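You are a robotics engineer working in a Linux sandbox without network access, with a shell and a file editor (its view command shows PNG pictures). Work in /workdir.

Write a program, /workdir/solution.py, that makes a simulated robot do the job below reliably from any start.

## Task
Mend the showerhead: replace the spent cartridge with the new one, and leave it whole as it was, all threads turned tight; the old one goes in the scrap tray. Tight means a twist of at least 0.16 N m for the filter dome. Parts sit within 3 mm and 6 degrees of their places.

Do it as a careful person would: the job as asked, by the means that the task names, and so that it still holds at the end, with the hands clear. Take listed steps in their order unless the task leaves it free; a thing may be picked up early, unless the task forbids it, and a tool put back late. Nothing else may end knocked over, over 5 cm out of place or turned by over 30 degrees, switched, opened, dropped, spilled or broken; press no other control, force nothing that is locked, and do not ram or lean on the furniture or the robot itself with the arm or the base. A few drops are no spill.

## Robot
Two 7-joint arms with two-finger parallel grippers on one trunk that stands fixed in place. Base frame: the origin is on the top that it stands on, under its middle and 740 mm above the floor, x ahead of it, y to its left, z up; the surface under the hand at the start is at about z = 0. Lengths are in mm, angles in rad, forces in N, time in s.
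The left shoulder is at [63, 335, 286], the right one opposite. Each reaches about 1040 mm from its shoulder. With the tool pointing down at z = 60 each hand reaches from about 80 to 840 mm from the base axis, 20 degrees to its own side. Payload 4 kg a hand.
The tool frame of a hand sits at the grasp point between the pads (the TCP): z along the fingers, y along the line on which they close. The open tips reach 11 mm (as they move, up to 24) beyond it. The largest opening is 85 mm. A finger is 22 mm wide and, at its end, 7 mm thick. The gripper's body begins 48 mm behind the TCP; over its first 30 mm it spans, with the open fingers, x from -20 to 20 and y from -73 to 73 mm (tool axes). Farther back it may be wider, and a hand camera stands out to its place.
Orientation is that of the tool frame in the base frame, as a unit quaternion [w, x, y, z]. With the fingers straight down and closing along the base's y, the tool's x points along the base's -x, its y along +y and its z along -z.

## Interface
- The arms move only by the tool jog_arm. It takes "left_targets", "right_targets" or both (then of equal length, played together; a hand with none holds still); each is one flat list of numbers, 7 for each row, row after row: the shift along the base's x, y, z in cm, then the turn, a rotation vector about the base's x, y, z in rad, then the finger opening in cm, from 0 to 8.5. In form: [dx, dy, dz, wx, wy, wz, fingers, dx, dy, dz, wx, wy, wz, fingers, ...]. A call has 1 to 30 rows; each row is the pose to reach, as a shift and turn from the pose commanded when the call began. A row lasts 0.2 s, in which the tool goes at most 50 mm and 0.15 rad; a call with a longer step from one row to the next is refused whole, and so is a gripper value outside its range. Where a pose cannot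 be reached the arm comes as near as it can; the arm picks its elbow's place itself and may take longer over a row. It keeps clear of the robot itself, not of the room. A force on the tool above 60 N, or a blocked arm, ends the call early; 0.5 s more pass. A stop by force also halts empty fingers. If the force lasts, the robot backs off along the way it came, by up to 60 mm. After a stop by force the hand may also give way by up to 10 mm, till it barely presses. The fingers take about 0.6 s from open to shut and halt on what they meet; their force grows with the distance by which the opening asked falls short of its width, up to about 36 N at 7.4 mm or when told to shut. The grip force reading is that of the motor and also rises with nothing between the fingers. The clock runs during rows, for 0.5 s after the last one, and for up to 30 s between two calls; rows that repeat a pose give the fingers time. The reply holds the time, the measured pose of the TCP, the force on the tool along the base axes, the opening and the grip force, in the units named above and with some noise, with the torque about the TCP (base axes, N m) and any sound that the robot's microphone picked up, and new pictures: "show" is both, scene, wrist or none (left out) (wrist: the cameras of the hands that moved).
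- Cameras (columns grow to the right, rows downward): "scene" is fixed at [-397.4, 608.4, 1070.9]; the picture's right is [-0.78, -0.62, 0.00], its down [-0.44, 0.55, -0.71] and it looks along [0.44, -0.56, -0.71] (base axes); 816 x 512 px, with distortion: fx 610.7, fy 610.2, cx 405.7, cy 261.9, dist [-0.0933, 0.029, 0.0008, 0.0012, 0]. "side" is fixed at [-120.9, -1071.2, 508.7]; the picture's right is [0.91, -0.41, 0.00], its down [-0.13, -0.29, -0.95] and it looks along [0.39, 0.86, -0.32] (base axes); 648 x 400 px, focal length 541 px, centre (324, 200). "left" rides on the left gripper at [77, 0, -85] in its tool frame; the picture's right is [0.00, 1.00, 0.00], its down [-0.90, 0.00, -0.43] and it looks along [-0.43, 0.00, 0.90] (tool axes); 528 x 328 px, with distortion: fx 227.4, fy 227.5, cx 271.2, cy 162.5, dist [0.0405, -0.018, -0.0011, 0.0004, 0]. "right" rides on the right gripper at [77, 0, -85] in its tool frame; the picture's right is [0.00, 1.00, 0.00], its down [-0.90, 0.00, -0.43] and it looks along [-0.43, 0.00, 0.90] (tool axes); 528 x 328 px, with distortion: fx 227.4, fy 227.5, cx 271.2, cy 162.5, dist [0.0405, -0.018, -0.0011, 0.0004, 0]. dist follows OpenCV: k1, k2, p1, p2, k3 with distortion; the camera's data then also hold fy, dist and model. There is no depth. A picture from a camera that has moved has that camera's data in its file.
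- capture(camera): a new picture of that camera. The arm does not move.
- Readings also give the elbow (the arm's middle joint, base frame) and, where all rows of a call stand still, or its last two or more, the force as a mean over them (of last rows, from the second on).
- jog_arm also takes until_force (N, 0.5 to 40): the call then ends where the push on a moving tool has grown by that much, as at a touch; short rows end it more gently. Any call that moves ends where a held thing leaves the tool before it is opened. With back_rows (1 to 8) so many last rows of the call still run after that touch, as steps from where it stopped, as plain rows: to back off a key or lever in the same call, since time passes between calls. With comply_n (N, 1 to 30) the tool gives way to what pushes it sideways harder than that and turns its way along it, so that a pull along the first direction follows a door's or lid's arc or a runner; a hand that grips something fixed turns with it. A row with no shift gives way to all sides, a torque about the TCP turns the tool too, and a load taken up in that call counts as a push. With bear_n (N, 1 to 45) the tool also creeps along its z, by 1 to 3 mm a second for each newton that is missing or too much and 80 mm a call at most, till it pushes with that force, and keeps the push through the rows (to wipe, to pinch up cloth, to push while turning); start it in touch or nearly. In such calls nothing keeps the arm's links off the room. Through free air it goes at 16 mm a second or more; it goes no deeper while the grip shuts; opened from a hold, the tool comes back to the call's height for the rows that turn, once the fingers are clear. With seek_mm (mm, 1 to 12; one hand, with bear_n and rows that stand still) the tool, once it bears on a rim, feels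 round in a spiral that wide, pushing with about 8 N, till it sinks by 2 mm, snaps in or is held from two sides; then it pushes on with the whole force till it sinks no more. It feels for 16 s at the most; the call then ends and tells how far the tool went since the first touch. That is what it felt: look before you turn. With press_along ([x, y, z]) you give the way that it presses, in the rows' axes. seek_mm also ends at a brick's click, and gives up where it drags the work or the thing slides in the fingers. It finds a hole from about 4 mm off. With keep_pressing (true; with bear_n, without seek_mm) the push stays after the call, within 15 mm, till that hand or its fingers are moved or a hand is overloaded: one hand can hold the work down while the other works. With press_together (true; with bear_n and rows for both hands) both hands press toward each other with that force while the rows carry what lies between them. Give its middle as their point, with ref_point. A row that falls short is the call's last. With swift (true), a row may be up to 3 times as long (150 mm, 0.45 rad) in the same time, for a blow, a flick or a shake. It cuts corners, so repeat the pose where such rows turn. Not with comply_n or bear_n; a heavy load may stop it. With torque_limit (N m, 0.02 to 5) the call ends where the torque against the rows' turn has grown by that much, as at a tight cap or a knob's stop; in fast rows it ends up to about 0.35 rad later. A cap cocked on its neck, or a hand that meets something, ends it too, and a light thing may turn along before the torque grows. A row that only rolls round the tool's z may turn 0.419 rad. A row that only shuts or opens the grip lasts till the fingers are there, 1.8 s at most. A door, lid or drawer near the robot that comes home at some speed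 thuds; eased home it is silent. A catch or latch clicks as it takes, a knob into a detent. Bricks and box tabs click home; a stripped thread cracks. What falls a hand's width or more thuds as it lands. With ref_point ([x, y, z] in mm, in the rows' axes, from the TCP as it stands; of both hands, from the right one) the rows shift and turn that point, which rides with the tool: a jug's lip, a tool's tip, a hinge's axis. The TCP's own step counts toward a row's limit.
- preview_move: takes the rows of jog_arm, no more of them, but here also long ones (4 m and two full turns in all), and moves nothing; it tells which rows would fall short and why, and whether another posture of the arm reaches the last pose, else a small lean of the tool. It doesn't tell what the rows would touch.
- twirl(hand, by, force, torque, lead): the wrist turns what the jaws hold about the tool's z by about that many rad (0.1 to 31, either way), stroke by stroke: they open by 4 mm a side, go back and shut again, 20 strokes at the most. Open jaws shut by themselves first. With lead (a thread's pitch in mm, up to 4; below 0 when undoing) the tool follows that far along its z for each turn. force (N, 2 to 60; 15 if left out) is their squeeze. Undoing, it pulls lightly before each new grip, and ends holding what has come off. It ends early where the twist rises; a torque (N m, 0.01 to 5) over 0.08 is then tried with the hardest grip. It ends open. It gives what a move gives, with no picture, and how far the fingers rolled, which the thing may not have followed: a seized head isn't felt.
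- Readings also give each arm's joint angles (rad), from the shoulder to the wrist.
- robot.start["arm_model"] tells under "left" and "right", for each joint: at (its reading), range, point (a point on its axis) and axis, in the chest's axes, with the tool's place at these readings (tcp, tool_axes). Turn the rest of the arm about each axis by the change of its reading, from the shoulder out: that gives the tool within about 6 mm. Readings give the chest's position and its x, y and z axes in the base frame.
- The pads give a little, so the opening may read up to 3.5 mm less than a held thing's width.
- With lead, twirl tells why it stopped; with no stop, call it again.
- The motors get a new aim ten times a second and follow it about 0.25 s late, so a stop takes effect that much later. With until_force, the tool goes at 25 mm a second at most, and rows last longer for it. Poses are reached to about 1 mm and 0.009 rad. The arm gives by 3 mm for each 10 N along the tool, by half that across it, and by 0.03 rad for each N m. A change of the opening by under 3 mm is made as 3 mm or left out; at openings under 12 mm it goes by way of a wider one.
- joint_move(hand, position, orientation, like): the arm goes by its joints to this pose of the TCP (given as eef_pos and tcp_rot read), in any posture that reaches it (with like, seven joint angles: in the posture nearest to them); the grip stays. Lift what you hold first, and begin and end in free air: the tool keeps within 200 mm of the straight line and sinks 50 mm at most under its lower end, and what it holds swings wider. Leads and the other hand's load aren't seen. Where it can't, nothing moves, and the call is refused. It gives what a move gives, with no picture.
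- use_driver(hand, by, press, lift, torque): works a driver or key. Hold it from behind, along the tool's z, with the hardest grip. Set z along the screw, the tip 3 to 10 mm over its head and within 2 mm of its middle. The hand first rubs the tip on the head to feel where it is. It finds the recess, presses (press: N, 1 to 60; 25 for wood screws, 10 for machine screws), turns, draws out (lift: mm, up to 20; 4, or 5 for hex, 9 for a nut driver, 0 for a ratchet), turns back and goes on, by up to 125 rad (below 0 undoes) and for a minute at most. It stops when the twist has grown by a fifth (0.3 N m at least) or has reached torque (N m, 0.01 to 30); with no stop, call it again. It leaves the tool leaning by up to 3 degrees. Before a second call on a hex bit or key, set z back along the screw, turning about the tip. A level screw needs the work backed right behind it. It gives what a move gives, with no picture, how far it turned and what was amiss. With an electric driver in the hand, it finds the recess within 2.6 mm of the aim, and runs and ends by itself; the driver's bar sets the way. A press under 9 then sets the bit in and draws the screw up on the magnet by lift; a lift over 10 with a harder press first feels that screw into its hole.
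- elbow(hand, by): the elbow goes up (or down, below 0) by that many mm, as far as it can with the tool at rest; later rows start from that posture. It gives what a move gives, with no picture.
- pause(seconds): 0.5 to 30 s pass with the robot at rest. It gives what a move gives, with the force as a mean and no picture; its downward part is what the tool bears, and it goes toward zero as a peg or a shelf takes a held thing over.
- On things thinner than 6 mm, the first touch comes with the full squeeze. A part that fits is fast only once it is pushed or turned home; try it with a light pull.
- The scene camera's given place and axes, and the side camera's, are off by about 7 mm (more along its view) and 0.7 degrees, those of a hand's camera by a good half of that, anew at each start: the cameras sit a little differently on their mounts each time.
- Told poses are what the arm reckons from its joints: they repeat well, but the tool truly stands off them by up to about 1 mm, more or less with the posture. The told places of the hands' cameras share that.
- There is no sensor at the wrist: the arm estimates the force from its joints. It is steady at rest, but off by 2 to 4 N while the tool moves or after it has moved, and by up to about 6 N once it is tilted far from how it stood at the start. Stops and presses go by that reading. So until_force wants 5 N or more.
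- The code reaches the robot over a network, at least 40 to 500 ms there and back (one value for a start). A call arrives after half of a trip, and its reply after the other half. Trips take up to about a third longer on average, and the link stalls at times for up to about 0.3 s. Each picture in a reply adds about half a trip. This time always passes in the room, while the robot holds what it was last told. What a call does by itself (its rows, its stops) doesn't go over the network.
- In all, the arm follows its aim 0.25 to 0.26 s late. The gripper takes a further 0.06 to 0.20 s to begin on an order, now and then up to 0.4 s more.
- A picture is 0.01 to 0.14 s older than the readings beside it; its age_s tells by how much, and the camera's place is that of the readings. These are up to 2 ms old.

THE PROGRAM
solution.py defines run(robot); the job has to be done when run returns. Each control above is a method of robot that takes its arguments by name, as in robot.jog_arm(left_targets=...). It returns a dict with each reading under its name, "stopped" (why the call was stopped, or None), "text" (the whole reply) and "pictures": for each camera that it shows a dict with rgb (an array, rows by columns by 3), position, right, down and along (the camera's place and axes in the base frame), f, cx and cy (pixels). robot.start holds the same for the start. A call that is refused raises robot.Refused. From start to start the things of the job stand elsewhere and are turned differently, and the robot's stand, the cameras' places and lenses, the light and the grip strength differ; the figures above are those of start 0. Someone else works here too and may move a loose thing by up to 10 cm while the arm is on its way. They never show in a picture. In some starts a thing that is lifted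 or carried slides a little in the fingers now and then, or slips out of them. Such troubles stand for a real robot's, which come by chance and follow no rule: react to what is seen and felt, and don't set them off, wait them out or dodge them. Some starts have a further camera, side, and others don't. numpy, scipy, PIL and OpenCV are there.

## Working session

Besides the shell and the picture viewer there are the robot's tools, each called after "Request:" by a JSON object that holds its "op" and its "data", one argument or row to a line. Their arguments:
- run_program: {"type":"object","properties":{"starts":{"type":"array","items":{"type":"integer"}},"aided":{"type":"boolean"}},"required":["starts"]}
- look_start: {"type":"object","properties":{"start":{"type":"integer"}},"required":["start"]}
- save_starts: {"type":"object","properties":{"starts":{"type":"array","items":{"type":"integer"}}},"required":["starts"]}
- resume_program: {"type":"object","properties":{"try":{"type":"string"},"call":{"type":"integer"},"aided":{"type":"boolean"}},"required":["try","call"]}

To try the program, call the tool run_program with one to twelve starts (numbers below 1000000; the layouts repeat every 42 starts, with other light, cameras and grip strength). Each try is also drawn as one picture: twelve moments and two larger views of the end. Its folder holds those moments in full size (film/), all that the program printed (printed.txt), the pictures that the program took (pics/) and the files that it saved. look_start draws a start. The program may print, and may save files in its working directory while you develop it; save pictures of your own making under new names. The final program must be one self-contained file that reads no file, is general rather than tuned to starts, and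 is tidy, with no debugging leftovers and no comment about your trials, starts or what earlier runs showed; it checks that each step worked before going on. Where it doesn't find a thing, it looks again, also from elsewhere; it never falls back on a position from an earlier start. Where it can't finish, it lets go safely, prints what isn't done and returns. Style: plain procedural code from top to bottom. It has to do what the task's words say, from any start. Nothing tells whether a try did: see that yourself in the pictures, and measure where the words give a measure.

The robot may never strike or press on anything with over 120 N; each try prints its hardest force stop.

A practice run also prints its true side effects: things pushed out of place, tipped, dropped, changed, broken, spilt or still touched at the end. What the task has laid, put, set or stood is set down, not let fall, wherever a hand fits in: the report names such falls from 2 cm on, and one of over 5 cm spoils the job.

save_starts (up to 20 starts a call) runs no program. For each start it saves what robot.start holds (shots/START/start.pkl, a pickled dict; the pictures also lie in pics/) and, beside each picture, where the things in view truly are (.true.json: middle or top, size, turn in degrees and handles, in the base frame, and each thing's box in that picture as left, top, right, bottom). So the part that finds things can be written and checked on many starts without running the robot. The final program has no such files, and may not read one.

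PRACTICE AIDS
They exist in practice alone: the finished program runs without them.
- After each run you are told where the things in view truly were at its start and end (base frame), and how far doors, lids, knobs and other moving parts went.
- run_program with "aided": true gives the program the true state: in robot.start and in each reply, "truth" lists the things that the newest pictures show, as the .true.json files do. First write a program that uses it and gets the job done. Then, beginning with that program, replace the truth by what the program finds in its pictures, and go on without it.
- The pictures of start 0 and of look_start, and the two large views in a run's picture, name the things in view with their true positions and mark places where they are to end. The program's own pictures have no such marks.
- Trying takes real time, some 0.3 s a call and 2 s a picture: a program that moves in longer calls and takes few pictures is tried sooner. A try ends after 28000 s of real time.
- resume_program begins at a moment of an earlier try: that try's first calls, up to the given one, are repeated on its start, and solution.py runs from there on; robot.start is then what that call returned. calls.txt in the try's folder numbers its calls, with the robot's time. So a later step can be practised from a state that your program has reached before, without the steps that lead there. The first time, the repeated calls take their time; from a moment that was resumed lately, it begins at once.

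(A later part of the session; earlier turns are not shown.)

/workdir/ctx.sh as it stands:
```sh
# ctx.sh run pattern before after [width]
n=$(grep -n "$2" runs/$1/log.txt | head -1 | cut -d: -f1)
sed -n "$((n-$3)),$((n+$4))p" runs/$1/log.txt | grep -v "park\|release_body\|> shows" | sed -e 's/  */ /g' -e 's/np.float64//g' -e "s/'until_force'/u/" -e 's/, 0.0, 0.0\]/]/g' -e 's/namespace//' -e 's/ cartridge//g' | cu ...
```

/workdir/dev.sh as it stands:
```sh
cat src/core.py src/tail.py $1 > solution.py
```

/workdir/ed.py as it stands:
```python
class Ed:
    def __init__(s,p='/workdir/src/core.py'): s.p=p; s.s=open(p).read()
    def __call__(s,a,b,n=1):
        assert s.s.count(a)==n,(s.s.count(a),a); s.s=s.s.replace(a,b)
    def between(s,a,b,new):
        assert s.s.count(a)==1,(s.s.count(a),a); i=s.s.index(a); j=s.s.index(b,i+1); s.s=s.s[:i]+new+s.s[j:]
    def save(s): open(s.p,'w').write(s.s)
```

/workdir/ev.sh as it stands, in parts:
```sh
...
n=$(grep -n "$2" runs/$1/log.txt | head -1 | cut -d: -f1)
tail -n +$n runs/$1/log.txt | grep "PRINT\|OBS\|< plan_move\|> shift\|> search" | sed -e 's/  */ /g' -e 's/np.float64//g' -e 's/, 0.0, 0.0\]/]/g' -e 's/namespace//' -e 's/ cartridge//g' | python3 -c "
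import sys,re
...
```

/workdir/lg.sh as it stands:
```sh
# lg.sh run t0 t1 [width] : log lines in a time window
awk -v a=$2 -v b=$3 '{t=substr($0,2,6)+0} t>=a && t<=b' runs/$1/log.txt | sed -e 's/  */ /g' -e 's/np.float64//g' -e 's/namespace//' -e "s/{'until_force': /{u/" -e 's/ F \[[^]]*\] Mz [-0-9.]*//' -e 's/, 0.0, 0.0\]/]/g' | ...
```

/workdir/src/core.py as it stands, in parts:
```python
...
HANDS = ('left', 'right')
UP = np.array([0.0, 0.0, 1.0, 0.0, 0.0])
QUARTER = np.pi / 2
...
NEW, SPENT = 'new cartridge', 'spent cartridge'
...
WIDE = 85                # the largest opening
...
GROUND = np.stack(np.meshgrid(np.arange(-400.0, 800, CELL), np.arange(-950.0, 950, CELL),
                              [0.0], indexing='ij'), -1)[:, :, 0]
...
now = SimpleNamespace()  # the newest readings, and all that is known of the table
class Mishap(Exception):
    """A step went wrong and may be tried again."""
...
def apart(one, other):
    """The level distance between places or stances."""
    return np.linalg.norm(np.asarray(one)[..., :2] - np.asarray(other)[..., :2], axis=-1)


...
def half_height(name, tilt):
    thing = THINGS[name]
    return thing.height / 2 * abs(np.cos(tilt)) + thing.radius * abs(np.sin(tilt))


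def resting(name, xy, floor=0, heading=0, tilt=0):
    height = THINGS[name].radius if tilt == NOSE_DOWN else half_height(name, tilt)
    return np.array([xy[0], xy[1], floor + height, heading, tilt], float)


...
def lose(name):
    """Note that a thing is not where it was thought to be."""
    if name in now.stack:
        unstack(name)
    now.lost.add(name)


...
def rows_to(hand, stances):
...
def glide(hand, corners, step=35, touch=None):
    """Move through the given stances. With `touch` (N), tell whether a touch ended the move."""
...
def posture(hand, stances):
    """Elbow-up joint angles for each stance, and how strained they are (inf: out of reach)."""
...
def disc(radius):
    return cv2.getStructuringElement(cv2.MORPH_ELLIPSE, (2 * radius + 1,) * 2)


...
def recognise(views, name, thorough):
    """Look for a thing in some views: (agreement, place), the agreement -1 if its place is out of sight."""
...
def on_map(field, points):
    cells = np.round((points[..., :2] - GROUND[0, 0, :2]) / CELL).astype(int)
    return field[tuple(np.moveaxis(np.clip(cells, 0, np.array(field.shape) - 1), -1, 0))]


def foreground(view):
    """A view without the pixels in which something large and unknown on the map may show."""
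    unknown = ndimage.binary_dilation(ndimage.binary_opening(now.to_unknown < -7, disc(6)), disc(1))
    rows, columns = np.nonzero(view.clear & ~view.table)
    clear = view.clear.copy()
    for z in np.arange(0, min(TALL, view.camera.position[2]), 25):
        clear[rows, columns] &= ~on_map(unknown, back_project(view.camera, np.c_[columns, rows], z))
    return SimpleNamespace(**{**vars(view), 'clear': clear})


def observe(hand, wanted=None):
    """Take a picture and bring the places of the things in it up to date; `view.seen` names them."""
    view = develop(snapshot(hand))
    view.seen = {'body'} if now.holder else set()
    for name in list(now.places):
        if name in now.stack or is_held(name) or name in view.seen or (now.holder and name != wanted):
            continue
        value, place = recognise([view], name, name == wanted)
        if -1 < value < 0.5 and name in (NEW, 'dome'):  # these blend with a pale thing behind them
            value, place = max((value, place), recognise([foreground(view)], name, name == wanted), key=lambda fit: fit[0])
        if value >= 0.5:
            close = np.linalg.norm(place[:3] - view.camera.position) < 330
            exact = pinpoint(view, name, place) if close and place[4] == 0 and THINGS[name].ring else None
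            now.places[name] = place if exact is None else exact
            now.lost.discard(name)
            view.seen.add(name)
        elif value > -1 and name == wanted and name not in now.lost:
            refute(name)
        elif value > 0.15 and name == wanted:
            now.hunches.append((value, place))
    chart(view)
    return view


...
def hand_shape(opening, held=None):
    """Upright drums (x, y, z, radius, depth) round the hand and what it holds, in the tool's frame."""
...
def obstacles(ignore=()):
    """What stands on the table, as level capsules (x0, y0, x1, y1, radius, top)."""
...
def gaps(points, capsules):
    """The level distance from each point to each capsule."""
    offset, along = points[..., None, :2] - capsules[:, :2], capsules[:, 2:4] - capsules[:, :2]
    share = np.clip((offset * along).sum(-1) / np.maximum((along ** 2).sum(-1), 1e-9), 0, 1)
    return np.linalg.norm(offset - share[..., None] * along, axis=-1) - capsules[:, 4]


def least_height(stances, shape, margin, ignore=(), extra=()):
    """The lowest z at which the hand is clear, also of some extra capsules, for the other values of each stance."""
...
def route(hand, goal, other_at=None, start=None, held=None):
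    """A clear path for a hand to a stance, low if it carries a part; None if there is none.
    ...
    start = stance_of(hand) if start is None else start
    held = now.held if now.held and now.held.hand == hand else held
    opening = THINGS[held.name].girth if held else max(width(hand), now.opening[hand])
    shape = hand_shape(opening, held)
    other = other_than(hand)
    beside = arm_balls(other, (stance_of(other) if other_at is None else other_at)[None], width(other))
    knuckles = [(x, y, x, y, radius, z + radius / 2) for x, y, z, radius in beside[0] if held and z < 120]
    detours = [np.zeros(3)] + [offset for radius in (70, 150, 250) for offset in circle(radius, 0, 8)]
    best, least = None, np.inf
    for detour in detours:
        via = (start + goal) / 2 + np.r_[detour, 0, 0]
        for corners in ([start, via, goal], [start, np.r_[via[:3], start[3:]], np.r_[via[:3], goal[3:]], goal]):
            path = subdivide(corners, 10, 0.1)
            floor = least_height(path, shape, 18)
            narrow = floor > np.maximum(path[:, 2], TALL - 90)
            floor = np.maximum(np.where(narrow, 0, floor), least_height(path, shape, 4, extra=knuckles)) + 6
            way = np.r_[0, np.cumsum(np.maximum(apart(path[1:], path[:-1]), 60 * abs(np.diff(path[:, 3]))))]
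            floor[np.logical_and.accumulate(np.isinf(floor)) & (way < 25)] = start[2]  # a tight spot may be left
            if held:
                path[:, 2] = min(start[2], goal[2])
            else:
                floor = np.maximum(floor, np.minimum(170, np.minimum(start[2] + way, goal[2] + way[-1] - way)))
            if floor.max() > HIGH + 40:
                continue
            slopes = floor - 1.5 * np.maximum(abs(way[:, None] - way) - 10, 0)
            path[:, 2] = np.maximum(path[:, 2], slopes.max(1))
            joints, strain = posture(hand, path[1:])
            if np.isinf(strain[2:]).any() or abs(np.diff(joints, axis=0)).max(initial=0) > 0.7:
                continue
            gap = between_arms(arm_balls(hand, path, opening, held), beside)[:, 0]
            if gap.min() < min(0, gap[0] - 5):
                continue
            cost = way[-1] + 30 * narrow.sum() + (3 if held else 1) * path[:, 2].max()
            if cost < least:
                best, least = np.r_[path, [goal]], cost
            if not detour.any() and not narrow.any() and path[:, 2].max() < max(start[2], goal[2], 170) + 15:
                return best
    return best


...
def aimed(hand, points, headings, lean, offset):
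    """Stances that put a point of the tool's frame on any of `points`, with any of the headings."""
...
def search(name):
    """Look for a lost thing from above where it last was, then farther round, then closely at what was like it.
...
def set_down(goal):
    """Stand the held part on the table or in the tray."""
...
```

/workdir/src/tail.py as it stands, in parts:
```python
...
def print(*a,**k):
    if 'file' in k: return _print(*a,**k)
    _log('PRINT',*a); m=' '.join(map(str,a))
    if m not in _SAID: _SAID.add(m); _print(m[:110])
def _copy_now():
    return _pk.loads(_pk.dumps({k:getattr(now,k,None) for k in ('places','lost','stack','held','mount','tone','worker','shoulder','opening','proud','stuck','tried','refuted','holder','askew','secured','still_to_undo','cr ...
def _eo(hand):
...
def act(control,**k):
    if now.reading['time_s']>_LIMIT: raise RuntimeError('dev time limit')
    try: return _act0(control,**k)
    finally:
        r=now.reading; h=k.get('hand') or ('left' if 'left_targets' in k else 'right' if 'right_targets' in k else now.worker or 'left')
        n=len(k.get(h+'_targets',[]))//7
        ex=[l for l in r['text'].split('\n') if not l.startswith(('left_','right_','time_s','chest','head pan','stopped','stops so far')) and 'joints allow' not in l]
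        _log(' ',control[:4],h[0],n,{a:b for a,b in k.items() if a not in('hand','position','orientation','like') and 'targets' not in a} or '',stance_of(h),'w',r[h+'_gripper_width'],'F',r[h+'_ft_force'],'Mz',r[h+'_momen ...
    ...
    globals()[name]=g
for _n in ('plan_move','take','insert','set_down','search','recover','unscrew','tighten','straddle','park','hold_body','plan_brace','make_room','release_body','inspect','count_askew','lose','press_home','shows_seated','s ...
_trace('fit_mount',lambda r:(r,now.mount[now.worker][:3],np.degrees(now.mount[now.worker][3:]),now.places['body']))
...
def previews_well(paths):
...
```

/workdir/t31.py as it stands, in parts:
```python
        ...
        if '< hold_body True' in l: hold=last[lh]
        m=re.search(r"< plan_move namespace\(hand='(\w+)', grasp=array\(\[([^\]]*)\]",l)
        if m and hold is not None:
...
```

View /workdir/v/a.png

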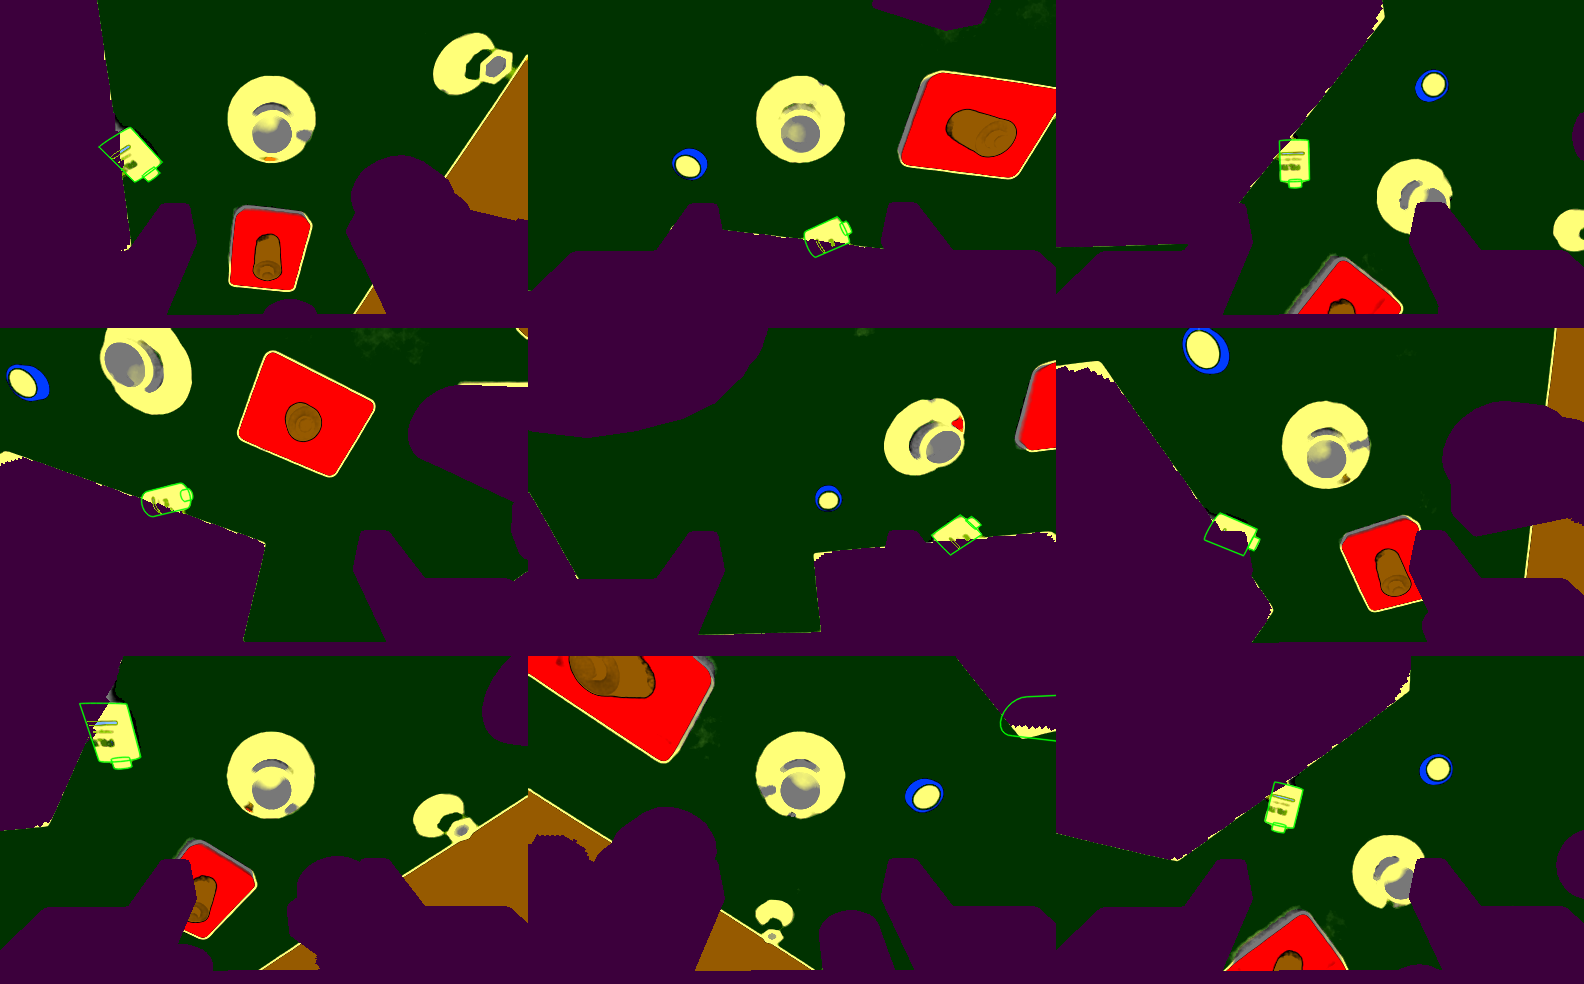

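```bash
cd /workdir && cat > e53.py <<'E'
from ed import *
rep=Ed()
rep('''    unknown = ndimage.binary_dilation(ndimage.binary_opening(now.to_unknown < -7, disc(6)), disc(1))
''','''    unknown = now.to_unknown < 0
    unknown &= ndimage.binary_dilation(ndimage.binary_erosion(unknown, disc(8)), disc(14))
''')
rep('''            value, place = max((value, place), recognise([foreground(view)], name, name == wanted), key=lambda fit: fit[0])
''','''            second = recognise([foreground(view)], name, name == wanted)
            value, place = second if second[0] > value else (value, place)
''')
rep("path[:, 2].max() < max(start[2], goal[2], 170) + 15:","path[:, 2].max() < max(start[2], goal[2], cruise) + 15:")
rep("np.minimum(170, np.minimum(start[2] + way,","np.minimum(cruise, np.minimum(start[2] + way,")
rep("    best, least = None, np.inf\n    for detour","    best, least, cruise = None, np.inf, 0 if held else 170\n    for detour")
rep.save()
t=Ed('src/tail.py')
t("'shift_body','twist_after')","'shift_body','twist_after','drag_out')")
t("'still_to_undo','cramped')","'still_to_undo','cramped','waived','by_ends')")
t.save()
E
python3 e53.py; python3 t54.py | cut -c1-140 | head -4
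cat > x_roll.py <<'E'

# ---- development probe: roll parts against obstacles, to practise the recoveries
_LIMIT=2600
_CH={}
_carry0=carry_over
def carry_over(goal):
    held=now.held; hand,name=held.hand,held.name
    if not _CH:
        seed=int(abs(now.robot.start['left_eef_pos'][0]*10+now.robot.start['right_eef_pos'][1]*10+now.robot.start['pictures']['left']['f']*1000))
        _CH.update(rng=np.random.default_rng(seed),todo={(SPENT,'tray'),(NEW,'body'),('dome','body')})
    rng=_CH['rng']
    if (name,goal) in _CH['todo'] and held.tilt==0:
        _CH['todo'].remove((name,goal))
        if now.holder:
            set_down('table'); _CH['todo'].add((name,goal)); raise Mishap('CHAOS wait')
        rim=GROUND[(now.to_unknown<0)&(now.to_unknown>-7)&now.top&(now.to_wall>60)&(apart(GROUND,now.places['body'])<330)&(apart(GROUND,(0,0))>110)]
        for trial in range(1500):
            if trial%150==0: kind=rng.choice(['leaf','leaf','leaf','mast','mast','base','tray'])
            if kind=='leaf' and not len(rim): continue
            t=rim[rng.integers(len(rim))][:2] if kind=='leaf' else np.zeros(2) if kind=='mast' else now.shoulder[HANDS[rng.integers(2)]][:2] if kind=='base' else now.places['tray'][:2]
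            a=rng.uniform(-np.pi,np.pi); u=np.array([np.cos(a),np.sin(a)]); D=rng.uniform(140,170)+50*(kind!='leaf')
            line=np.c_[t-np.outer(np.linspace(D,D-100,8),u),np.zeros(8)]
            if min(gaps(line,obstacles([name])).min(),on_map(now.to_edge,line).min())<35: continue
            lean=held.lean+rng.choice([-0.85,0.85])
            if abs(lean)>1: continue
            st=aimed(hand,[(*line[0,:2],half_height(name,0.85)+12)],[a+rng.choice([-1,1])*QUARTER],lean,held.middle)[0]
            way=st+np.outer([0,14,28,42,56,60],np.r_[u,0,0,0])+np.outer([0,0,0,0,30,60],UP)
            if np.isinf(posture(hand,np.r_[way,way+40*UP])[1]).any() or (least_height(way,hand_shape(WIDE),8,[name])>way[:,2]).any(): continue
            path=route(hand,st+30*UP)
            if path is None or path[:,2].max()>220 or not previews_well({hand:[*path,*way]}): continue
            glide(hand,[*path,st]); now.held=None; now.opening[hand]=WIDE
            now.places[name]=resting(name,way[3]); lose(name)
            act('jog_arm',**rows_to(hand,way[1:]))
            raise Mishap(f'CHAOS {name[:5]} {kind}')
    return _carry0(goal)
E
sh dev.sh x_roll.py
```

```text
0.09 241 0.21 [361.68  27.78  20.5    2.36   1.57] | no doubt 0.55 [362.05  28.09  20.5    2.37   1.57] 32.0
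0.06 244 0.16 [360.17  28.67  20.5    2.37   1.57] | no doubt 0.51 [360.27  28.63  20.5    2.37   1.57] 32.0
0.1 248 0.32 [361.89  28.01  20.5    2.37   1.57] | no doubt 0.69 [362.14  28.21  20.5    2.38   1.57] 32.0
0.07 251 0.17 [360.46  27.79  20.5    2.35   1.57] | no doubt 0.56 [360.71  28.29  20.5    2.35   1.57] 32.0
```

Request:
{"op": "run_program", "data": {
  "starts": [370,371,372,373,374,375],
  "aided": true
}}

```text
start 370: the program ran to its end; ended at 804 s after 494 calls; force stops 0; side effects: none; picture: runs/059_start370/film.png
truly, at the start (base frame, mm): showerhead body middle [71.0, 143.0, 31.0], turned 47.0 degrees; new cartridge middle [170.0, 282.0, 33.0], turned 45.0 degrees; filter dome middle [71.0, 143.0, 94.0], turned 47.0 degrees; shower scrap top [90.0, -169.0, 4.0], turned 119.0 degrees
truly, at the end (base frame, mm): showerhead body middle [69.0, 143.0, 31.0], turned 28.0 degrees; new cartridge middle [69.0, 143.0, 61.0], turned 160.0 degrees; strainer cap middle [69.0, 143.0, 91.0], turned 42.0 degrees; filter dome middle [69.0, 143.0, 94.0], turned -152.0 degrees; spent cartridge middle [89.0, -168.0, 25.0], turned 149.0 degrees; shower scrap top [90.0, -169.0, 4.0], turned 119.0 degrees
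CHAOS wait
CHAOS spent tray
CHAOS new c base
CHAOS dome tray
the dome is no longer between the fingers
The showerhead is mended.

start 371: the program ran to its end; ended at 765 s after 468 calls; force stops 0; side effects: none; picture: runs/059_start371/film.png
truly, at the start (base frame, mm): showerhead body middle [184.0, -176.0, 31.0], turned -103.0 degrees; new cartridge middle [178.0, -337.0, 33.0], turned 79.0 degrees; filter dome middle [184.0, -176.0, 94.0], turned -103.0 degrees; shower scrap top [158.0, 51.0, 4.0], turned -49.0 degrees; leaflet middle [503.0, -142.0, 133.0], turned -101.0 degrees
truly, at the end (base frame, mm): showerhead body middle [230.0, -222.0, 31.0], turned -108.0 degrees; new cartridge middle [230.0, -222.0, 61.0], turned -4.0 degrees; filter dome middle [230.0, -222.0, 94.0], turned -4.0 degrees; spent cartridge middle [156.0, 51.0, 25.0], turned -15.0 degrees; shower scrap top [158.0, 51.0, 4.0], turned -49.0 degrees
CHAOS wait
CHAOS spent mast
CHAOS new c leaf
CHAOS dome leaf
The showerhead is mended.

start 372: the program ran to its end; ended at 992 s after 554 calls; force stops 0; side effects: none; picture: runs/059_start372/film.png
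truly, at the start (base frame, mm): showerhead body middle [174.0, -145.0, 31.0], turned -47.0 degrees; new cartridge middle [231.0, 5.0, 33.0], turned -165.0 degrees; filter dome middle [174.0, -145.0, 94.0], turned -47.0 degrees; shower scrap top [188.0, 141.0, 4.0], turned -85.0 degrees; leaflet middle [457.0, -19.0, 133.0], turned -89.0 degrees
truly, at the end (base frame, mm): showerhead body middle [178.0, -149.0, 31.0], turned -57.0 degrees; new cartridge middle [178.0, -149.0, 61.0], turned 174.0 degrees; filter dome middle [178.0, -149.0, 94.0], turned -121.0 degrees; spent cartridge middle [190.0, 141.0, 25.0], turned -135.0 degrees; shower scrap top [188.0, 141.0, 4.0], turned -85.0 degrees
CHAOS wait
CHAOS spent base
the spent cartridge slipped out of the fingers
CHAOS new c mast
the new cartridge slipped out of the fingers
CHAOS dome tray
the dome is no longer between the fingers
the dome slipped out of the fingers
The showerhead is mended.

start 373: the program ran to its end; ended at 842 s after 475 calls; force stops 0; side effects: none; picture: runs/059_start373/film.png
truly, at the start (base frame, mm): showerhead body middle [201.0, -183.0, 31.0], turned -148.0 degrees; new cartridge middle [210.0, -52.0, 33.0], turned -150.0 degrees; filter dome middle [201.0, -183.0, 94.0], turned -148.0 degrees; shower scrap top [110.0, 167.0, 4.0], turned -89.0 degrees; leaflet middle [399.0, -1.0, 133.0], turned -92.0 degrees
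truly, at the end (base frame, mm): showerhead body middle [202.0, -229.0, 31.0], turned -150.0 degrees; new cartridge middle [202.0, -230.0, 61.0], turned -135.0 degrees; strainer cap middle [203.0, -230.0, 91.0], turned -148.0 degrees; filter dome middle [60.0, -150.0, 42.0], turned -117.0 degrees; spent cartridge middle [108.0, 168.0, 37.0], turned -75.0 degrees; shower scrap top [110.0, 167.0, 4.0], turned -89.0 degrees; scrap tray middle [110.0, 167.0, 15.0], turned -89.0 degrees; leaflet middle [399.0, -1.0, 133.0], turned -92.0 degrees
the hand met something on its way down to the spent cartridge
CHAOS wait
CHAOS dome base
the left arm fell short: out of reach
the left arm fell short: stopped in row 5 (left hand): the arm was blocked (arm near the robot's body); the co
the left arm fell short: stopped in row 1 (left hand): the arm was blocked (arm near the robot's body); the co
Stopped: the left arm fell short: stopped in row 1 (left hand): the arm was blocked (arm near the robot's body

start 374: the program ran to its end; ended at 1022 s after 636 calls; force stops 0; side effects: none; picture: runs/059_start374/film.png
truly, at the start (base frame, mm): showerhead body middle [153.0, -59.0, 31.0], turned -137.0 degrees; new cartridge middle [136.0, -249.0, 33.0], turned -172.0 degrees; filter dome middle [153.0, -59.0, 94.0], turned -137.0 degrees; shower scrap top [153.0, 158.0, 4.0], turned -109.0 degrees; leaflet middle [448.0, -22.0, 133.0], turned -80.0 degrees
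truly, at the end (base frame, mm): showerhead body middle [153.0, -58.0, 31.0], turned -146.0 degrees; new cartridge middle [153.0, -59.0, 61.0], turned -32.0 degrees; filter dome middle [153.0, -58.0, 94.0], turned -94.0 degrees; spent cartridge middle [154.0, 167.0, 25.0], turned 30.0 degrees; shower scrap top [153.0, 158.0, 4.0], turned -109.0 degrees
CHAOS wait
CHAOS spent base
CHAOS new c leaf
the new cartridge is no longer between the fingers
the dome slipped out of the fingers
CHAOS dome leaf
The showerhead is mended.

start 375: the program ran to its end; ended at 916 s after 489 calls; force stops 0; side effects: none; picture: runs/059_start375/film.png
truly, at the start (base frame, mm): showerhead body middle [289.0, 190.0, 31.0], turned -118.0 degrees; new cartridge middle [174.0, 136.0, 33.0], turned 137.0 degrees; filter dome middle [289.0, 190.0, 94.0], turned -118.0 degrees; shower scrap top [372.0, 458.0, 4.0], turned -170.0 degrees; leaflet middle [482.0, 76.0, 133.0], turned -134.0 degrees; scrap tray middle [372.0, 458.0, 15.0], turned -170.0 degrees
truly, at the end (base frame, mm): showerhead body middle [293.0, 196.0, 31.0], turned -134.0 degrees; new cartridge middle [293.0, 196.0, 61.0], turned -38.0 degrees; filter dome middle [293.0, 196.0, 94.0], turned -47.0 degrees; spent cartridge middle [375.0, 456.0, 25.0], turned -90.0 degrees; shower scrap top [372.0, 458.0, 4.0], turned -170.0 degrees; leaflet middle [480.0, 65.0, 133.0], turned -131.0 degrees
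CHAOS spent leaf
CHAOS new c base
CHAOS dome mast
the dome is no longer between the fingers
The showerhead is mended.
```

```bash
cd /workdir && cat ev.sh; for s in 370 371 372 373 374 375; do echo "== $s"; grep -E "PRINT|< drag_out|> shift_body|> search|< plan_move|count_askew [a-z]|> insert" runs/059_start$s/log.txt | sed -e 's/  */ /g' -e 's/ cartridge//g' -e 's/namespace(hand=//' -e 's/grasp=array//' -e 's/rise=[^,]*, //' -e 's/1.5707963267948966/Q/' | cut -c1-110 | uniq -f1 | awk 'NR>3' | head -42 | tr '\n' ';' | sed -e 's/< plan_move/pm/g' -e "s/pitch=//g" -e "s/goal=//g" -e "s/'//g" -e 's/\.[0-9]*\]/]/g'; echo; done
```

```text
# ev.sh run from-pattern count [width]: events only
n=$(grep -n "$2" runs/$1/log.txt | head -1 | cut -d: -f1)
tail -n +$n runs/$1/log.txt | grep "PRINT\|OBS\|< plan_move\|> shift\|> search" | sed -e 's/  */ /g' -e 's/np.float64//g' -e 's/, 0.0, 0.0\]/]/g' -e 's/namespace//' -e 's/ cartridge//g' | python3 -c "
import sys,re
w='$5'
for l in sys.stdin:
    if w and 'OBS' in l:
        m=re.search(r' '+w+r'\[[^\]]*\]( err\[[^\]]*\] tilt\d+)?',l); l=' '.join(l.split()[:5])+(m.group(0) if m else ' -')+'\n'
    print(l,end=str())" 2>/dev/null | head -$3 | cut -c1-${4:-170}
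== 370
[ 285] PRINT CHAOS wait;[ 304] pm left, ([ 221.49, -129.58, 58. , -1.05, 0. ]), 0, tray) 0.5s;[ 321] PRINT CHAOS spent tray;[ 326] > search spent;[ 346] pm right, ([ 200.53, -343.37, 32.44, 0.52, 0]), 0, tray) 1.2s;[ 371] pm right, ([172.34, 285.82, 58. , 0.52, 0. ]), 0, body) 0.6s;[ 385] > insert;[ 393] PRINT CHAOS new c base;[ 398] > search new;[ 412] pm None 0.0s;[ 414] pm right, ([ 242.09, -419.94, 30.25, 0.95, 0.8 ]), -Q, table) 0.9s;[ 448] pm right, ([160.6 , 249.9 , 58. , 1.31, 0. ]), 0, body) 0.4s;[ 461] > insert;[ 497] pm right, ([221.03, 172.61, 25. , 0.79, 0. ]), 0, body) 0.0s;[ 507] > insert;[ 519] pm right, ([203.9 , -8.61, 36.25, 1.05, 0. ]), 0, body) 0.0s;[ 531] > insert;[ 536] PRINT CHAOS dome tray;[ 541] > search dome;[ 548] pm None 0.0s;[ 548] pm right, ([188.47, -40.83, 35.14, -0.37, 0.8 ]), -Q, table) 0.8s;[ 559] PRINT the dome is no longer between the fingers;[ 569] pm None 0.0s;[ 569] pm right, ([185.44, -38.96, 36.46, -0.3 , 0.6 ]), -Q, table) 0.7s;[ 604] pm right, ([200.93, 230.1 , 36.25, 1.83, 0. ]), 0, body) 0.2s;[ 617] > insert;[ 784] > search spent;[ 790] PRINT The showerhead is mended.;
== 371
[ 296] PRINT CHAOS wait;[ 322] pm left, ([246.21, 207.75, 57.37, -0.26, 0.3 ]), 0, tray) 0.6s;[ 341] PRINT CHAOS spent mast;[ 345] > search spent;[ 353] pm left, ([ 29.83, -196.9 , 34.5 , -3.12, 0. ]), 0, tray) 0.5s;[ 378] pm left, ([ 181.43, -337.21, 58. , -1.05, 0. ]), 0, body) 0.4s;[ 392] > insert;[ 399] PRINT CHAOS new c leaf;[ 405] > search new;[ 412] pm None 0.0s;[ 412] pm left, ([267.82, -77.12, 32.05, 1.13, 0.6 ]), -Q, table) 1.8s;[ 453] pm left, ([ 79.98, -149.98, 58. , -2.09, 0. ]), 0, body) 0.2s;[ 464] > insert;[ 496] pm left, ([319.28, -28.21, 25. , -1.83, 0. ]), 0, body) 0.0s;[ 505] > insert;[ 518] pm left, ([339.33, 110.56, 36.25, -1.57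, 0. ]), 0, body) 0.0s;[ 532] > insert;[ 537] PRINT CHAOS dome leaf;[ 541] > search dome;[ 548] pm None 0.0s;[ 548] pm left, ([358.91, 69.85, 36.46, -2.68, 0.6 ]), -Q, table) 1.4s;[ 588] pm left, ([ 80.44, -150. , 36.25, -1.05, 0. ]), 0, body) 0.1s;[ 600] > insert;[ 750] > search spent;[ 755] PRINT The showerhead is mended.;
== 372
[ 317] PRINT CHAOS wait;[ 337] pm right, ([ 20.37, 169.88, 58. , 0.79, 0. ]), 0, tray) 0.5s;[ 360] PRINT CHAOS spent base;[ 365] > search spent;[ 384] pm left, ([ 242.06, -322.95, 57.37, 0.79, 0.3 ]), 0, tray) 1.2s;[ 392] pm left, ([ 240.21, -321.39, 33.87, 1.49, 0.3 ]), 0, tray) 0.7s;[ 408] PRINT the spent slipped out of the fingers;[ 414] > search spent;[ 421] pm left, ([ 233.43, -283.93, 33.87, 1.35, 0.3 ]), 0, tray) 0.5s;[ 452] pm left, ([232.31, 7.34, 58. , -0.79, 0. ]), 0, body) 0.0s;[ 464] > insert;[ 470] PRINT CHAOS new c mast;[ 475] > search new;[ 485] pm None 0.0s;[ 495] pm right, ([ 41.5 , 184.92, 33.87, -0.07, 0.3 ]), 0, table) 6.2s;[ 519] PRINT the new slipped out of the fingers;[ 525] > search new;[ 534] pm None 0.0s;[ 534] pm right, ([ 31.27, 183.02, 30.54, 3.05, -0]), Q, table) 1.1s;[ 585] pm left, ([204.79, -15.06, 58. , -0.79, 0. ]), 0, body) 0.3s;[ 601] > insert;[ 640] pm left, ([ 291.38, -270.79, 25. , -1.57, 0. ]), 0, body) 0.0s;[ 653] > insert;[ 667] pm left, ([ -2.05, -170.93, 36.25, -1.83, 0. ]), 0, body) 0.3s;[ 682] > insert;[ 690] PRINT CHAOS dome tray;[ 696] > search dome;[ 703] pm None 0.0s;[ 703] pm left, ([219.97, 326.17, 35.14, 0.21, 0.8 ]), -Q, table) 1.1s;[ 715] PRINT the dome is no longer between the fingers;[ 728] pm None 0.0s;[ 728] pm left, ([214.87, 324.78, 36.46, 0.21, 0.6 ]), -Q, table) 1.4s;[ 770] pm left, ([ 40.5 , -128.85, 36.25, -1.05, 0. ]), 0, body) 0.1s;[ 784] PRINT the dome slipped out of the fingers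;[ 791] > search dome;[ 801] pm left, ([ 38.05, -128.76, 36.25, -2.09, 0. ]), 0, body) 0.0s;[ 814] > insert;[ 975] > search spent;[ 981] PRINT The showerhead is mended.;
== 373
[ 303] pm right, ([ 204.89, -186.05, 89.27, 2.62, -0.3 ]), 0, table) 1.1s;[ 319] PRINT the hand met something on its way down to the spent;[ 382] pm None 0.9s;[ 382] pm right, ([ 205.17, -186.47, 89.27, 2.62, -0.3 ]), 0, table) 1.1s;[ 398] PRINT the hand met something on its way down to the spent;[ 458] pm None 0.0s;[ 458] pm None 0.1s;[ 462] > shift_body;[ 501] pm left, ([ 199.7 , -225.72, 89.27, -4.19, 0.3 ]), 0, tray) 0.9s;[ 539] PRINT CHAOS wait;[ 557] pm right, ([219.9 , 52.27, 58. , 2.36, 0. ]), 0, tray) 0.6s;[ 609] pm left, ([208.73, -48.78, 58. , -2.09, 0. ]), 0, body) 0.7s;[ 623] > insert;[ 657] pm left, ([ 98.81, -112. , 25. , -1.31, 0. ]), 0, body) 0.0s;[ 668] > insert;[ 681] pm left, ([ 15.84, -173.61, 36.25, -2.36, 0. ]), 0, body) 0.4s;[ 696] > insert;[ 703] PRINT CHAOS dome base;[ 708] > search dome;[ 720] pm None 0.0s;[ 720] pm left, ([ -33.27, -152.79, 44.18, -0.65, 0. ]), 0, table) 0.7s;[ 726] pm None 0.0s;[ 726] pm left, ([ -15.44, -166.72, 38.25, -0.62, 0. ]), 0, table) 0.5s;[ 752] pm None 0.0s;[ 752] pm left, ([ 43.9 , -149.46, 36.46, 0.78, 0.6 ]), -Q, table) 1.0s;[ 779] PRINT the left arm fell short: out of reach;[ 789] PRINT the left arm fell short: stopped in row 5 (left hand): the arm was blocked (arm near the robot;[ 794] PRINT the left arm fell short: stopped in row 1 (left hand): the arm was blocked (arm near the robot;[ 799] PRINT the left arm fell short: stopped in row 1 (left hand): the arm was blocked (arm near the robot;[ 804] PRINT the left arm fell short: stopped in row 1 (left hand): the arm was blocked (arm near the robot;[ 808] PRINT the left arm fell short: stopped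 in row 1 (left hand): the arm was blocked (arm near the robot;[ 813] PRINT the left arm fell short: stopped in row 1 (left hand): the arm was blocked (arm near the robot;[ 818] PRINT the left arm fell short: stopped in row 1 (left hand): the arm was blocked (arm near the robot;[ 822] PRINT the left arm fell short: stopped in row 1 (left hand): the arm was blocked (arm near the robot;[ 827] PRINT the left arm fell short: stopped in row 1 (left hand): the arm was blocked (arm near the robot;[ 832] PRINT the left arm fell short: stopped in row 1 (left hand): the arm was blocked (arm near the robot;[ 837] PRINT the left arm fell short: stopped in row 1 (left hand): the arm was blocked (arm near the robot;[ 837] PRINT Stopped: the left arm fell short: stopped in row 1 (left hand): the arm was blocked (arm near t;[ 841] PRINT the left arm fell short: stopped in row 1 (left hand): the arm was blocked (arm near the robot;
== 374
[ 314] pm right, ([ 230.33, -105.4 , 89.27, 0.52, 0.3 ]), 0, tray) 0.8s;[ 345] PRINT CHAOS wait;[ 368] pm right, ([ 357.42, -369.44, 58. , -0.52, 0. ]), 0, tray) 1.1s;[ 373] pm right, ([ 424.57, -366.71, 58. , -0.52, 0. ]), 0, tray) 0.8s;[ 388] PRINT CHAOS spent base;[ 393] > search spent;[ 410] pm left, ([ 254.02, -342.18, 33.87, 1.48, 0.3 ]), 0, tray) 1.2s;[ 447] pm None 0.0s;[ 451] pm left, ([ 136.33, -251.42, 57.37, 0. , 0.3 ]), 0, table) 0.8s;[ 471] pm left, ([ 119.5 , -209.55, 58. , 0.26, 0. ]), 0, body) 0.0s;[ 481] > insert;[ 488] PRINT CHAOS new c leaf;[ 492] > search new;[ 503] pm None 0.0s;[ 503] pm left, ([241.5 , 301.19, 30.25, 0.9 , 0.8 ]), -Q, table) 1.2s;[ 514] PRINT the new is no longer between the fingers;[ 526] pm None 0.0s;[ 526] pm left, ([246.85, 309.96, 30.25, 0.9 , 0.8 ]), -Q, table) 1.2s;[ 537] PRINT the new is no longer between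 the fingers;[ 549] pm None 0.0s;[ 551] pm left, ([230.04, 288.83, 30.25, 0.9 , 0.8 ]), -Q, table) 1.2s;[ 562] PRINT the new is no longer between the fingers;[ 576] pm None 0.0s;[ 580] pm left, ([239.91, 301.1 , 30.25, 0.9 , 0.8 ]), -Q, table) 1.3s;[ 624] pm left, ([ 99.98, -109.04, 58. , -1.83, 0. ]), 0, body) 0.0s;[ 635] > insert;[ 667] pm left, ([ 279.79, -271.4 , 25. , -1.57, 0. ]), 0, body) 0.0s;[ 678] > insert;[ 689] pm left, ([ 19.84, -170.51, 36.25, -1.83, 0. ]), 0, body) 0.0s;[ 702] PRINT the dome slipped out of the fingers;[ 708] > search dome;[ 713] pm left, ([ 21.01, -170.98, 36.25, -2.36, 0. ]), 0, body) 0.0s;[ 727] PRINT the dome slipped out of the fingers;[ 733] > search dome;[ 740] pm left, ([ 24.77, -172.98, 36.25, -2.88, 0. ]), 0, body) 0.0s;[ 753] > insert;[ 767] PRINT CHAOS dome leaf;[ 772] > search dome;[ 781] pm None 0.0s;[ 785] pm left, ([237.89, 299.48, 42.39, 1.32, 0.6 ]), -Q, table) 1.0s;[ 788] pm None 0.0s;[ 788] pm left, ([237.75, 293.35, 36.46, 1.3 , 0.6 ]), -Q, table) 1.0s;
== 375
[ 307] pm right, ([288.5 , 186.62, 89.27, 1.31, -0.3 ]), 0, table) 1.0s;[ 352] pm left, ([ 139.32, -108.86, 58. , -1.05, 0. ]), 0, tray) 0.7s;[ 379] PRINT CHAOS spent leaf;[ 385] > search spent;[ 393] pm left, ([664.09, 379.88, 58. , 0.79, 0. ]), 0, tray) 0.6s;[ 399] pm left, ([664.26, 374.11, 34.5 , -0.92, 0. ]), 0, tray) 0.3s;[ 435] pm right, ([172.95, 136.13, 58. , 0.79, 0. ]), 0, body) 0.4s;[ 448] > insert;[ 455] PRINT CHAOS new c base;[ 460] > search new;[ 472] pm None 0.0s;[ 472] pm right, ([209.97, 386.23, 32.05, -1.38, 0.6 ]), -Q, table) 0.9s;[ 509] pm right, ([221.12, 89.67, 58. , 0.79, 0. ]), 0, body) 0.0s;[ 523] > insert;[ 559] pm right, ([178.81, 11.3 , 25. , 0.79, 0. ]), 0, body) 0.0s;[ 570] > insert;[ 585] pm right, ([ 16.72, 175.41, 36.25, 0.52, 0. ]),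 0, body) 0.0s;[ 600] > insert;[ 606] PRINT CHAOS dome mast;[ 611] > search dome;[ 622] pm None 0.0s;[ 622] pm right, ([ 43.24, 158.31, 35.14, -0.16, 0.8 ]), -Q, table) 1.2s;[ 634] PRINT the dome is no longer between the fingers;[ 649] pm None 0.0s;[ 649] pm right, ([ 44.56, 160.98, 36.46, -0.16, 0.6 ]), -Q, table) 1.2s;[ 686] pm right, ([120.81, 169.9 , 36.25, 1.05, 0. ]), 0, body) 0.1s;[ 701] > insert;[ 898] > search spent;[ 903] PRINT The showerhead is mended.;
```

```bash
cd /workdir && sh ctx.sh 059_start373 "met something" 20 1 200; echo ......; sh ctx.sh 059_start373 "fell short" 12 22 230
```

```text
[ 285.9] < plan_brace (cost=(24.02850673401446), hand='left', stance=array([ 193.87, -181.99, 51.76, -3.4 , 0.85]), rise=(75.23517275467893), pull=array([ 204.89, -186.05, 89.27, 2.62, -0.3 ])) 12.9s
[ 294.9] jog_ l 20 [154. -38.2 192.1 -2.46 0.62] w 78.3 F [-1.0, 0.6, 0.8] Mz -0.12 e 40 
[ 297.3] jog_ l 8 [ 193. -182.4 126.8 -3.4 0.85] w 78.3 F [-2.4, 0.9, 0.1] Mz 0.01 e 42 
[ 300.7] jog_ l 13 {u: 10} [ 195.6 -181.7 64.7 -3.4 0.85] w 78.3 F [-2.0, -1.9, 1.4] Mz 0.28 e 39 
[ 302.0] jog_ l 3 {u: 10} [ 193.6 -182.1 51.8 -3.4 0.85] w 78.3 F [-3.0, -0.7, 1.7] Mz 0.22 e 39 
[ 303.8] jog_ l 3 [ 193.4 -182.1 51.8 -3.4 0.85] w 54.5 F [-2.7, -0.8, 1.8] Mz 0.19 e 39 
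[ 303.8] < hold_body True 13.1s
[ 303.8] > plan_move spent tray
[ 303.8] < plan_move None 0.9s
[ 303.8] > plan_move spent table
[ 303.8] < plan_move (hand='right', grasp=array([ 204.89, -186.05, 89.27, 2.62, -0.3 ]), rise=45, pitch=0, goal='table') 1.1s
[ 303.8] > take spent
[ 311.6] jog_ r 20 [ 211. -446.9 226. 0.84 -0.17] w 63.2 F [-1.5, -0.2, 0.5] Mz 0.0 e -52 
[ 315.1] jog_ r 14 [ 204.8 -185.3 134.3 2.62 -0.31] w 63.2 F [0.7, -0.2, 0.3] Mz 0.1 e -10 
[ 315.1] OBS#25 r body body[201.3, -184.0, 31.0] err[0.3, 0.0] tilt0 lost stack ['spent'] 0.1s
[ 315.1] < shows_seated True 0.1s
[ 317.9] jog_ r 7 {u: 10} [ 206. -186.8 101.2 2.61 -0.3 ] w 63.2 F [0.6, 0.6, 1.2] Mz 0.17 e -16 
[ 319.5] jog_ r 3 {u: 10} [ 205.8 -186.7 94.3 2.61 -0.3 ] w 63.5 F [-1.0, 0.5, 1.1] Mz 0.02 e -17 stopped in row 3 (right hand): the force on the tool changed by as muc
[ 319.5] PRINT the hand met something on its way down to the spent
[ 319.5] > recover
......
[ 762.8] jog_ l 6 [ 44. -148.8 89.3 0.78 0.59] w 78.3 F [-0.8, -0.4, 0.1] Mz 0.2 e 15 
[ 762.8] OBS#61 l dome dome[49.2, -144.2, 28.0, 0.8, 1.6] err[-1.8, -1.2] tilt90 lost stack ['new', 'cap'] 1.0s
[ 766.7] jog_ l 9 {u: 10} [ 41.8 -151.1 48.8 0.77 0.6 ] w 78.3 F [-1.8, 0.5, 1.1] Mz 0.25 e 28 
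[ 768.1] jog_ l 3 {u: 10} [ 42.2 -151.2 35.6 0.78 0.6 ] w 78.3 F [-0.3, 0.0, 2.4] Mz 0.25 e 30 
[ 768.1] OBS#62 l None dome[45.5, -147.5, 28.0, 0.8, 1.6] err[-5.5, -4.5] tilt90 lost stack ['new', 'cap'] 0.2s
[ 770.4] jog_ l 3 [ 42.7 -151.3 36.2 0.78 0.6 ] w 56.0 F [0.1, -0.3, 1.9] Mz 0.19 e 30 
[ 771.9] jog_ l 4 [ 43.2 -150.8 74.3 0.78 0.6 ] w 56.0 F [-2.1, -0.1, -1.6] Mz 0.19 e 24 
[ 771.9] < take True 1.3s
[ 771.9] > set_down table
[ 779.5] jog_ l 13 [ 51.1 -154.5 84.6 0.56 -0.78] w 56.0 F [-1.8, -0.4, -0.2] Mz -0.07 e 45 left hand out of reach, approached as far as the arm can: row 12 (row 12: the arm would meet the robot's body; short by 1.0 mm and
[ 779.5] PRINT the left arm fell short: out of reach
[ 779.5] > recover
[ 779.5] > set_down table
[ 781.5] jog_ l 2 [ 52.1 -153.6 70.1 0.52 -0.97] w 56.0 F [-3.1, -0.3, 2.1] Mz -0.25 e 64 
[ 781.5] OBS#63 l table body[206.8, -230.1, 31.0] err[4.8, -1.1] tilt0 tray[104.2, 168.7, 15.0, -1.5, 0.0] err[-5.8, 1.7] tilt0 lost stack ['new', 'cap'] 0.1s
[ 786.1] jog_ l 20 {u: 6} [ 52.8 -154.2 30. 0.52 -0.97] w 56.0 F [-2.2, -0.1, 1.3] Mz -0.1 e 61 stopped in row 16 (left hand): the force on the tool changed by as muc
[ 787.6] jog_ l 3 [ 52.9 -154.2 30. 0.52 -0.97] w 72.5 F [-2.5, -0.3, 1.2] Mz -0.14 e 62 
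[ 789.5] jog_ l 5 [ 52.9 -154.4 103.5 0.52 -0.97] w 72.5 F [-1.6, 0.3, 0.1] Mz -0.25 e 58 stopped in row 5 (left hand): the arm was blocked (arm near the robot'
[ 789.5] PRINT the left arm fell short: stopped in row 5 (left hand): the arm was blocked (arm near the robot's body); the commanded pose is now the measured one
[ 791.8] paus l 0 {'seconds': 1.5} [ 52.9 -154.1 102.3 0.52 -0.97] w 72.5 F [-1.6, -0.1, 0.3] Mz -0.22 e 58 
[ 793.3] jog_ l 3 [ 52.9 -154.1 102.3 0.52 -0.97] w 85.3 F [-1.6, -0.1, 0.2] Mz -0.22 e 58 
[ 794.5] jog_ l 3 [ 53. -154.1 102.1 0.52 -0.97] w 85.3 F [-2.8, 0.3, 0.1] Mz -0.26 e 58 stopped in row 1 (left hand): the arm was blocked (arm near the robot'
[ 794.5] PRINT the left arm fell short: stopped in row 1 (left hand): the arm was blocked (arm near the robot's body); the commanded pose is now the measured one
[ 794.5] > recover
[ 796.8] paus l 0 {'seconds': 1.5} [ 52.9 -154.1 102.2 0.52 -0.97] w 85.3 F [-2.9, 0.3, 0.1] Mz -0.27 e 58 
[ 798.1] jog_ l 3 [ 52.9 -154.1 102.2 0.52 -0.97] w 85.3 F [-2.8, 0.2, 0.0] Mz -0.26 e 58 
[ 799.4] jog_ l 3 [ 53. -154.1 102.1 0.52 -0.97] w 85.3 F [-2.2, -0.5, 0.7] Mz -0.09 e 58 stopped in row 1 (left hand): the arm was blocked (arm near the robot'
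[ 799.4] PRINT the left arm fell short: stopped in row 1 (left hand): the arm was blocked (arm near the robot's body); the commanded pose is now the measured one
[ 799.4] > recover
[ 801.7] paus l 0 {'seconds': 1.5} [ 52.9 -154.1 102.2 0.52 -0.97] w 85.3 F [-2.2, -0.5, 0.7] Mz -0.09 e 58 
[ 803.1] jog_ l 3 [ 52.9 -154.2 102.2 0.52 -0.97] w 85.3 F [-2.2, -0.5, 0.8] Mz -0.1 e 58 
```

```bash
cd /workdir && python3 - <<'E'
import re,numpy as np
for l in open('runs/059_start375/log.txt'):
    m=re.search(r'F \[([^\]]*)\]',l)
    if m and 'bear' not in l and 'paus' not in l:
        f=np.array(m.group(1).split(','),float)
        if np.hypot(*f[:2])>3.6: print(re.sub(' +',' ',l)[:150].strip())
E
grep -n "OBS" runs/059_start371/log.txt | grep -o "^[0-9]*:\[[ 0-9.]*\]\|body\[[^]]*\]" | paste - - | head -12
```

```text
[ 11.3] jog_ l 17 [307.9 611.5 360.1 0.85 0.01] w 85.3 F [0.5, 3.6, 2.1] Mz 0.01 e -3
[ 299.2] jog_ l 17 [291.5 199.6 127. 1.31 0.95] w 78.5 F [-0.6, 3.7, 2.1] Mz 0.25 e 54
[ 352.9] jog_ l 4 [291.1 198.8 170.1 1.31 0.94] w 78.1 F [0.8, 4.0, 1.6] Mz 0.1 e 16
[ 379.3] jog_ l 5 [634.1 346.1 126.1 2.18 0.85] w 85.3 F [-0.4, 4.0, 1.1] Mz -0.53 e 20
[ 383.2] jog_ l 3 [634.4 346.1 125.8 2.18 0.85] w 85.3 F [-0.5, 4.1, 1.2] Mz -0.53 e 21
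[ 405.3] jog_ l 14 [664.1 374.8 79.7 -0.93 0. ] w 63.4 F [-0.8, 3.8, 2.0] Mz 0.07 e 52
38:[  55.3]	body[183.6, -174.5, 31.0, 0.0, 0.0]
42:[  59.6]	body[185.7, -176.7, 31.0, 0.0, 0.0]
48:[  67.3]	body[181.5, -176.1, 31.0, 0.0, 0.0]
52:[  70.7]	body[184.3, -174.7, 31.0, 0.0, 0.0]
58:[  72.7]	body[183.2, -176.2, 31.0, 0.0, 0.0]
121:[ 188.8]	body[183.3, -177.9, 31.0, 0.0, 0.0]
126:[ 193.8]	body[182.9, -177.5, 31.0, 0.0, 0.0]
137:[ 204.1]	142:[ 212.3]
154:[ 217.8]	body[183.5, -177.7, 31.0, 0.0, 0.0]
159:[ 221.5]	body[183.3, -177.6, 31.0, 0.0, 0.0]
171:[ 232.9]	176:[ 240.6]
197:[ 268.7]	body[183.3, -177.9, 31.0, 0.0, 0.0]
```

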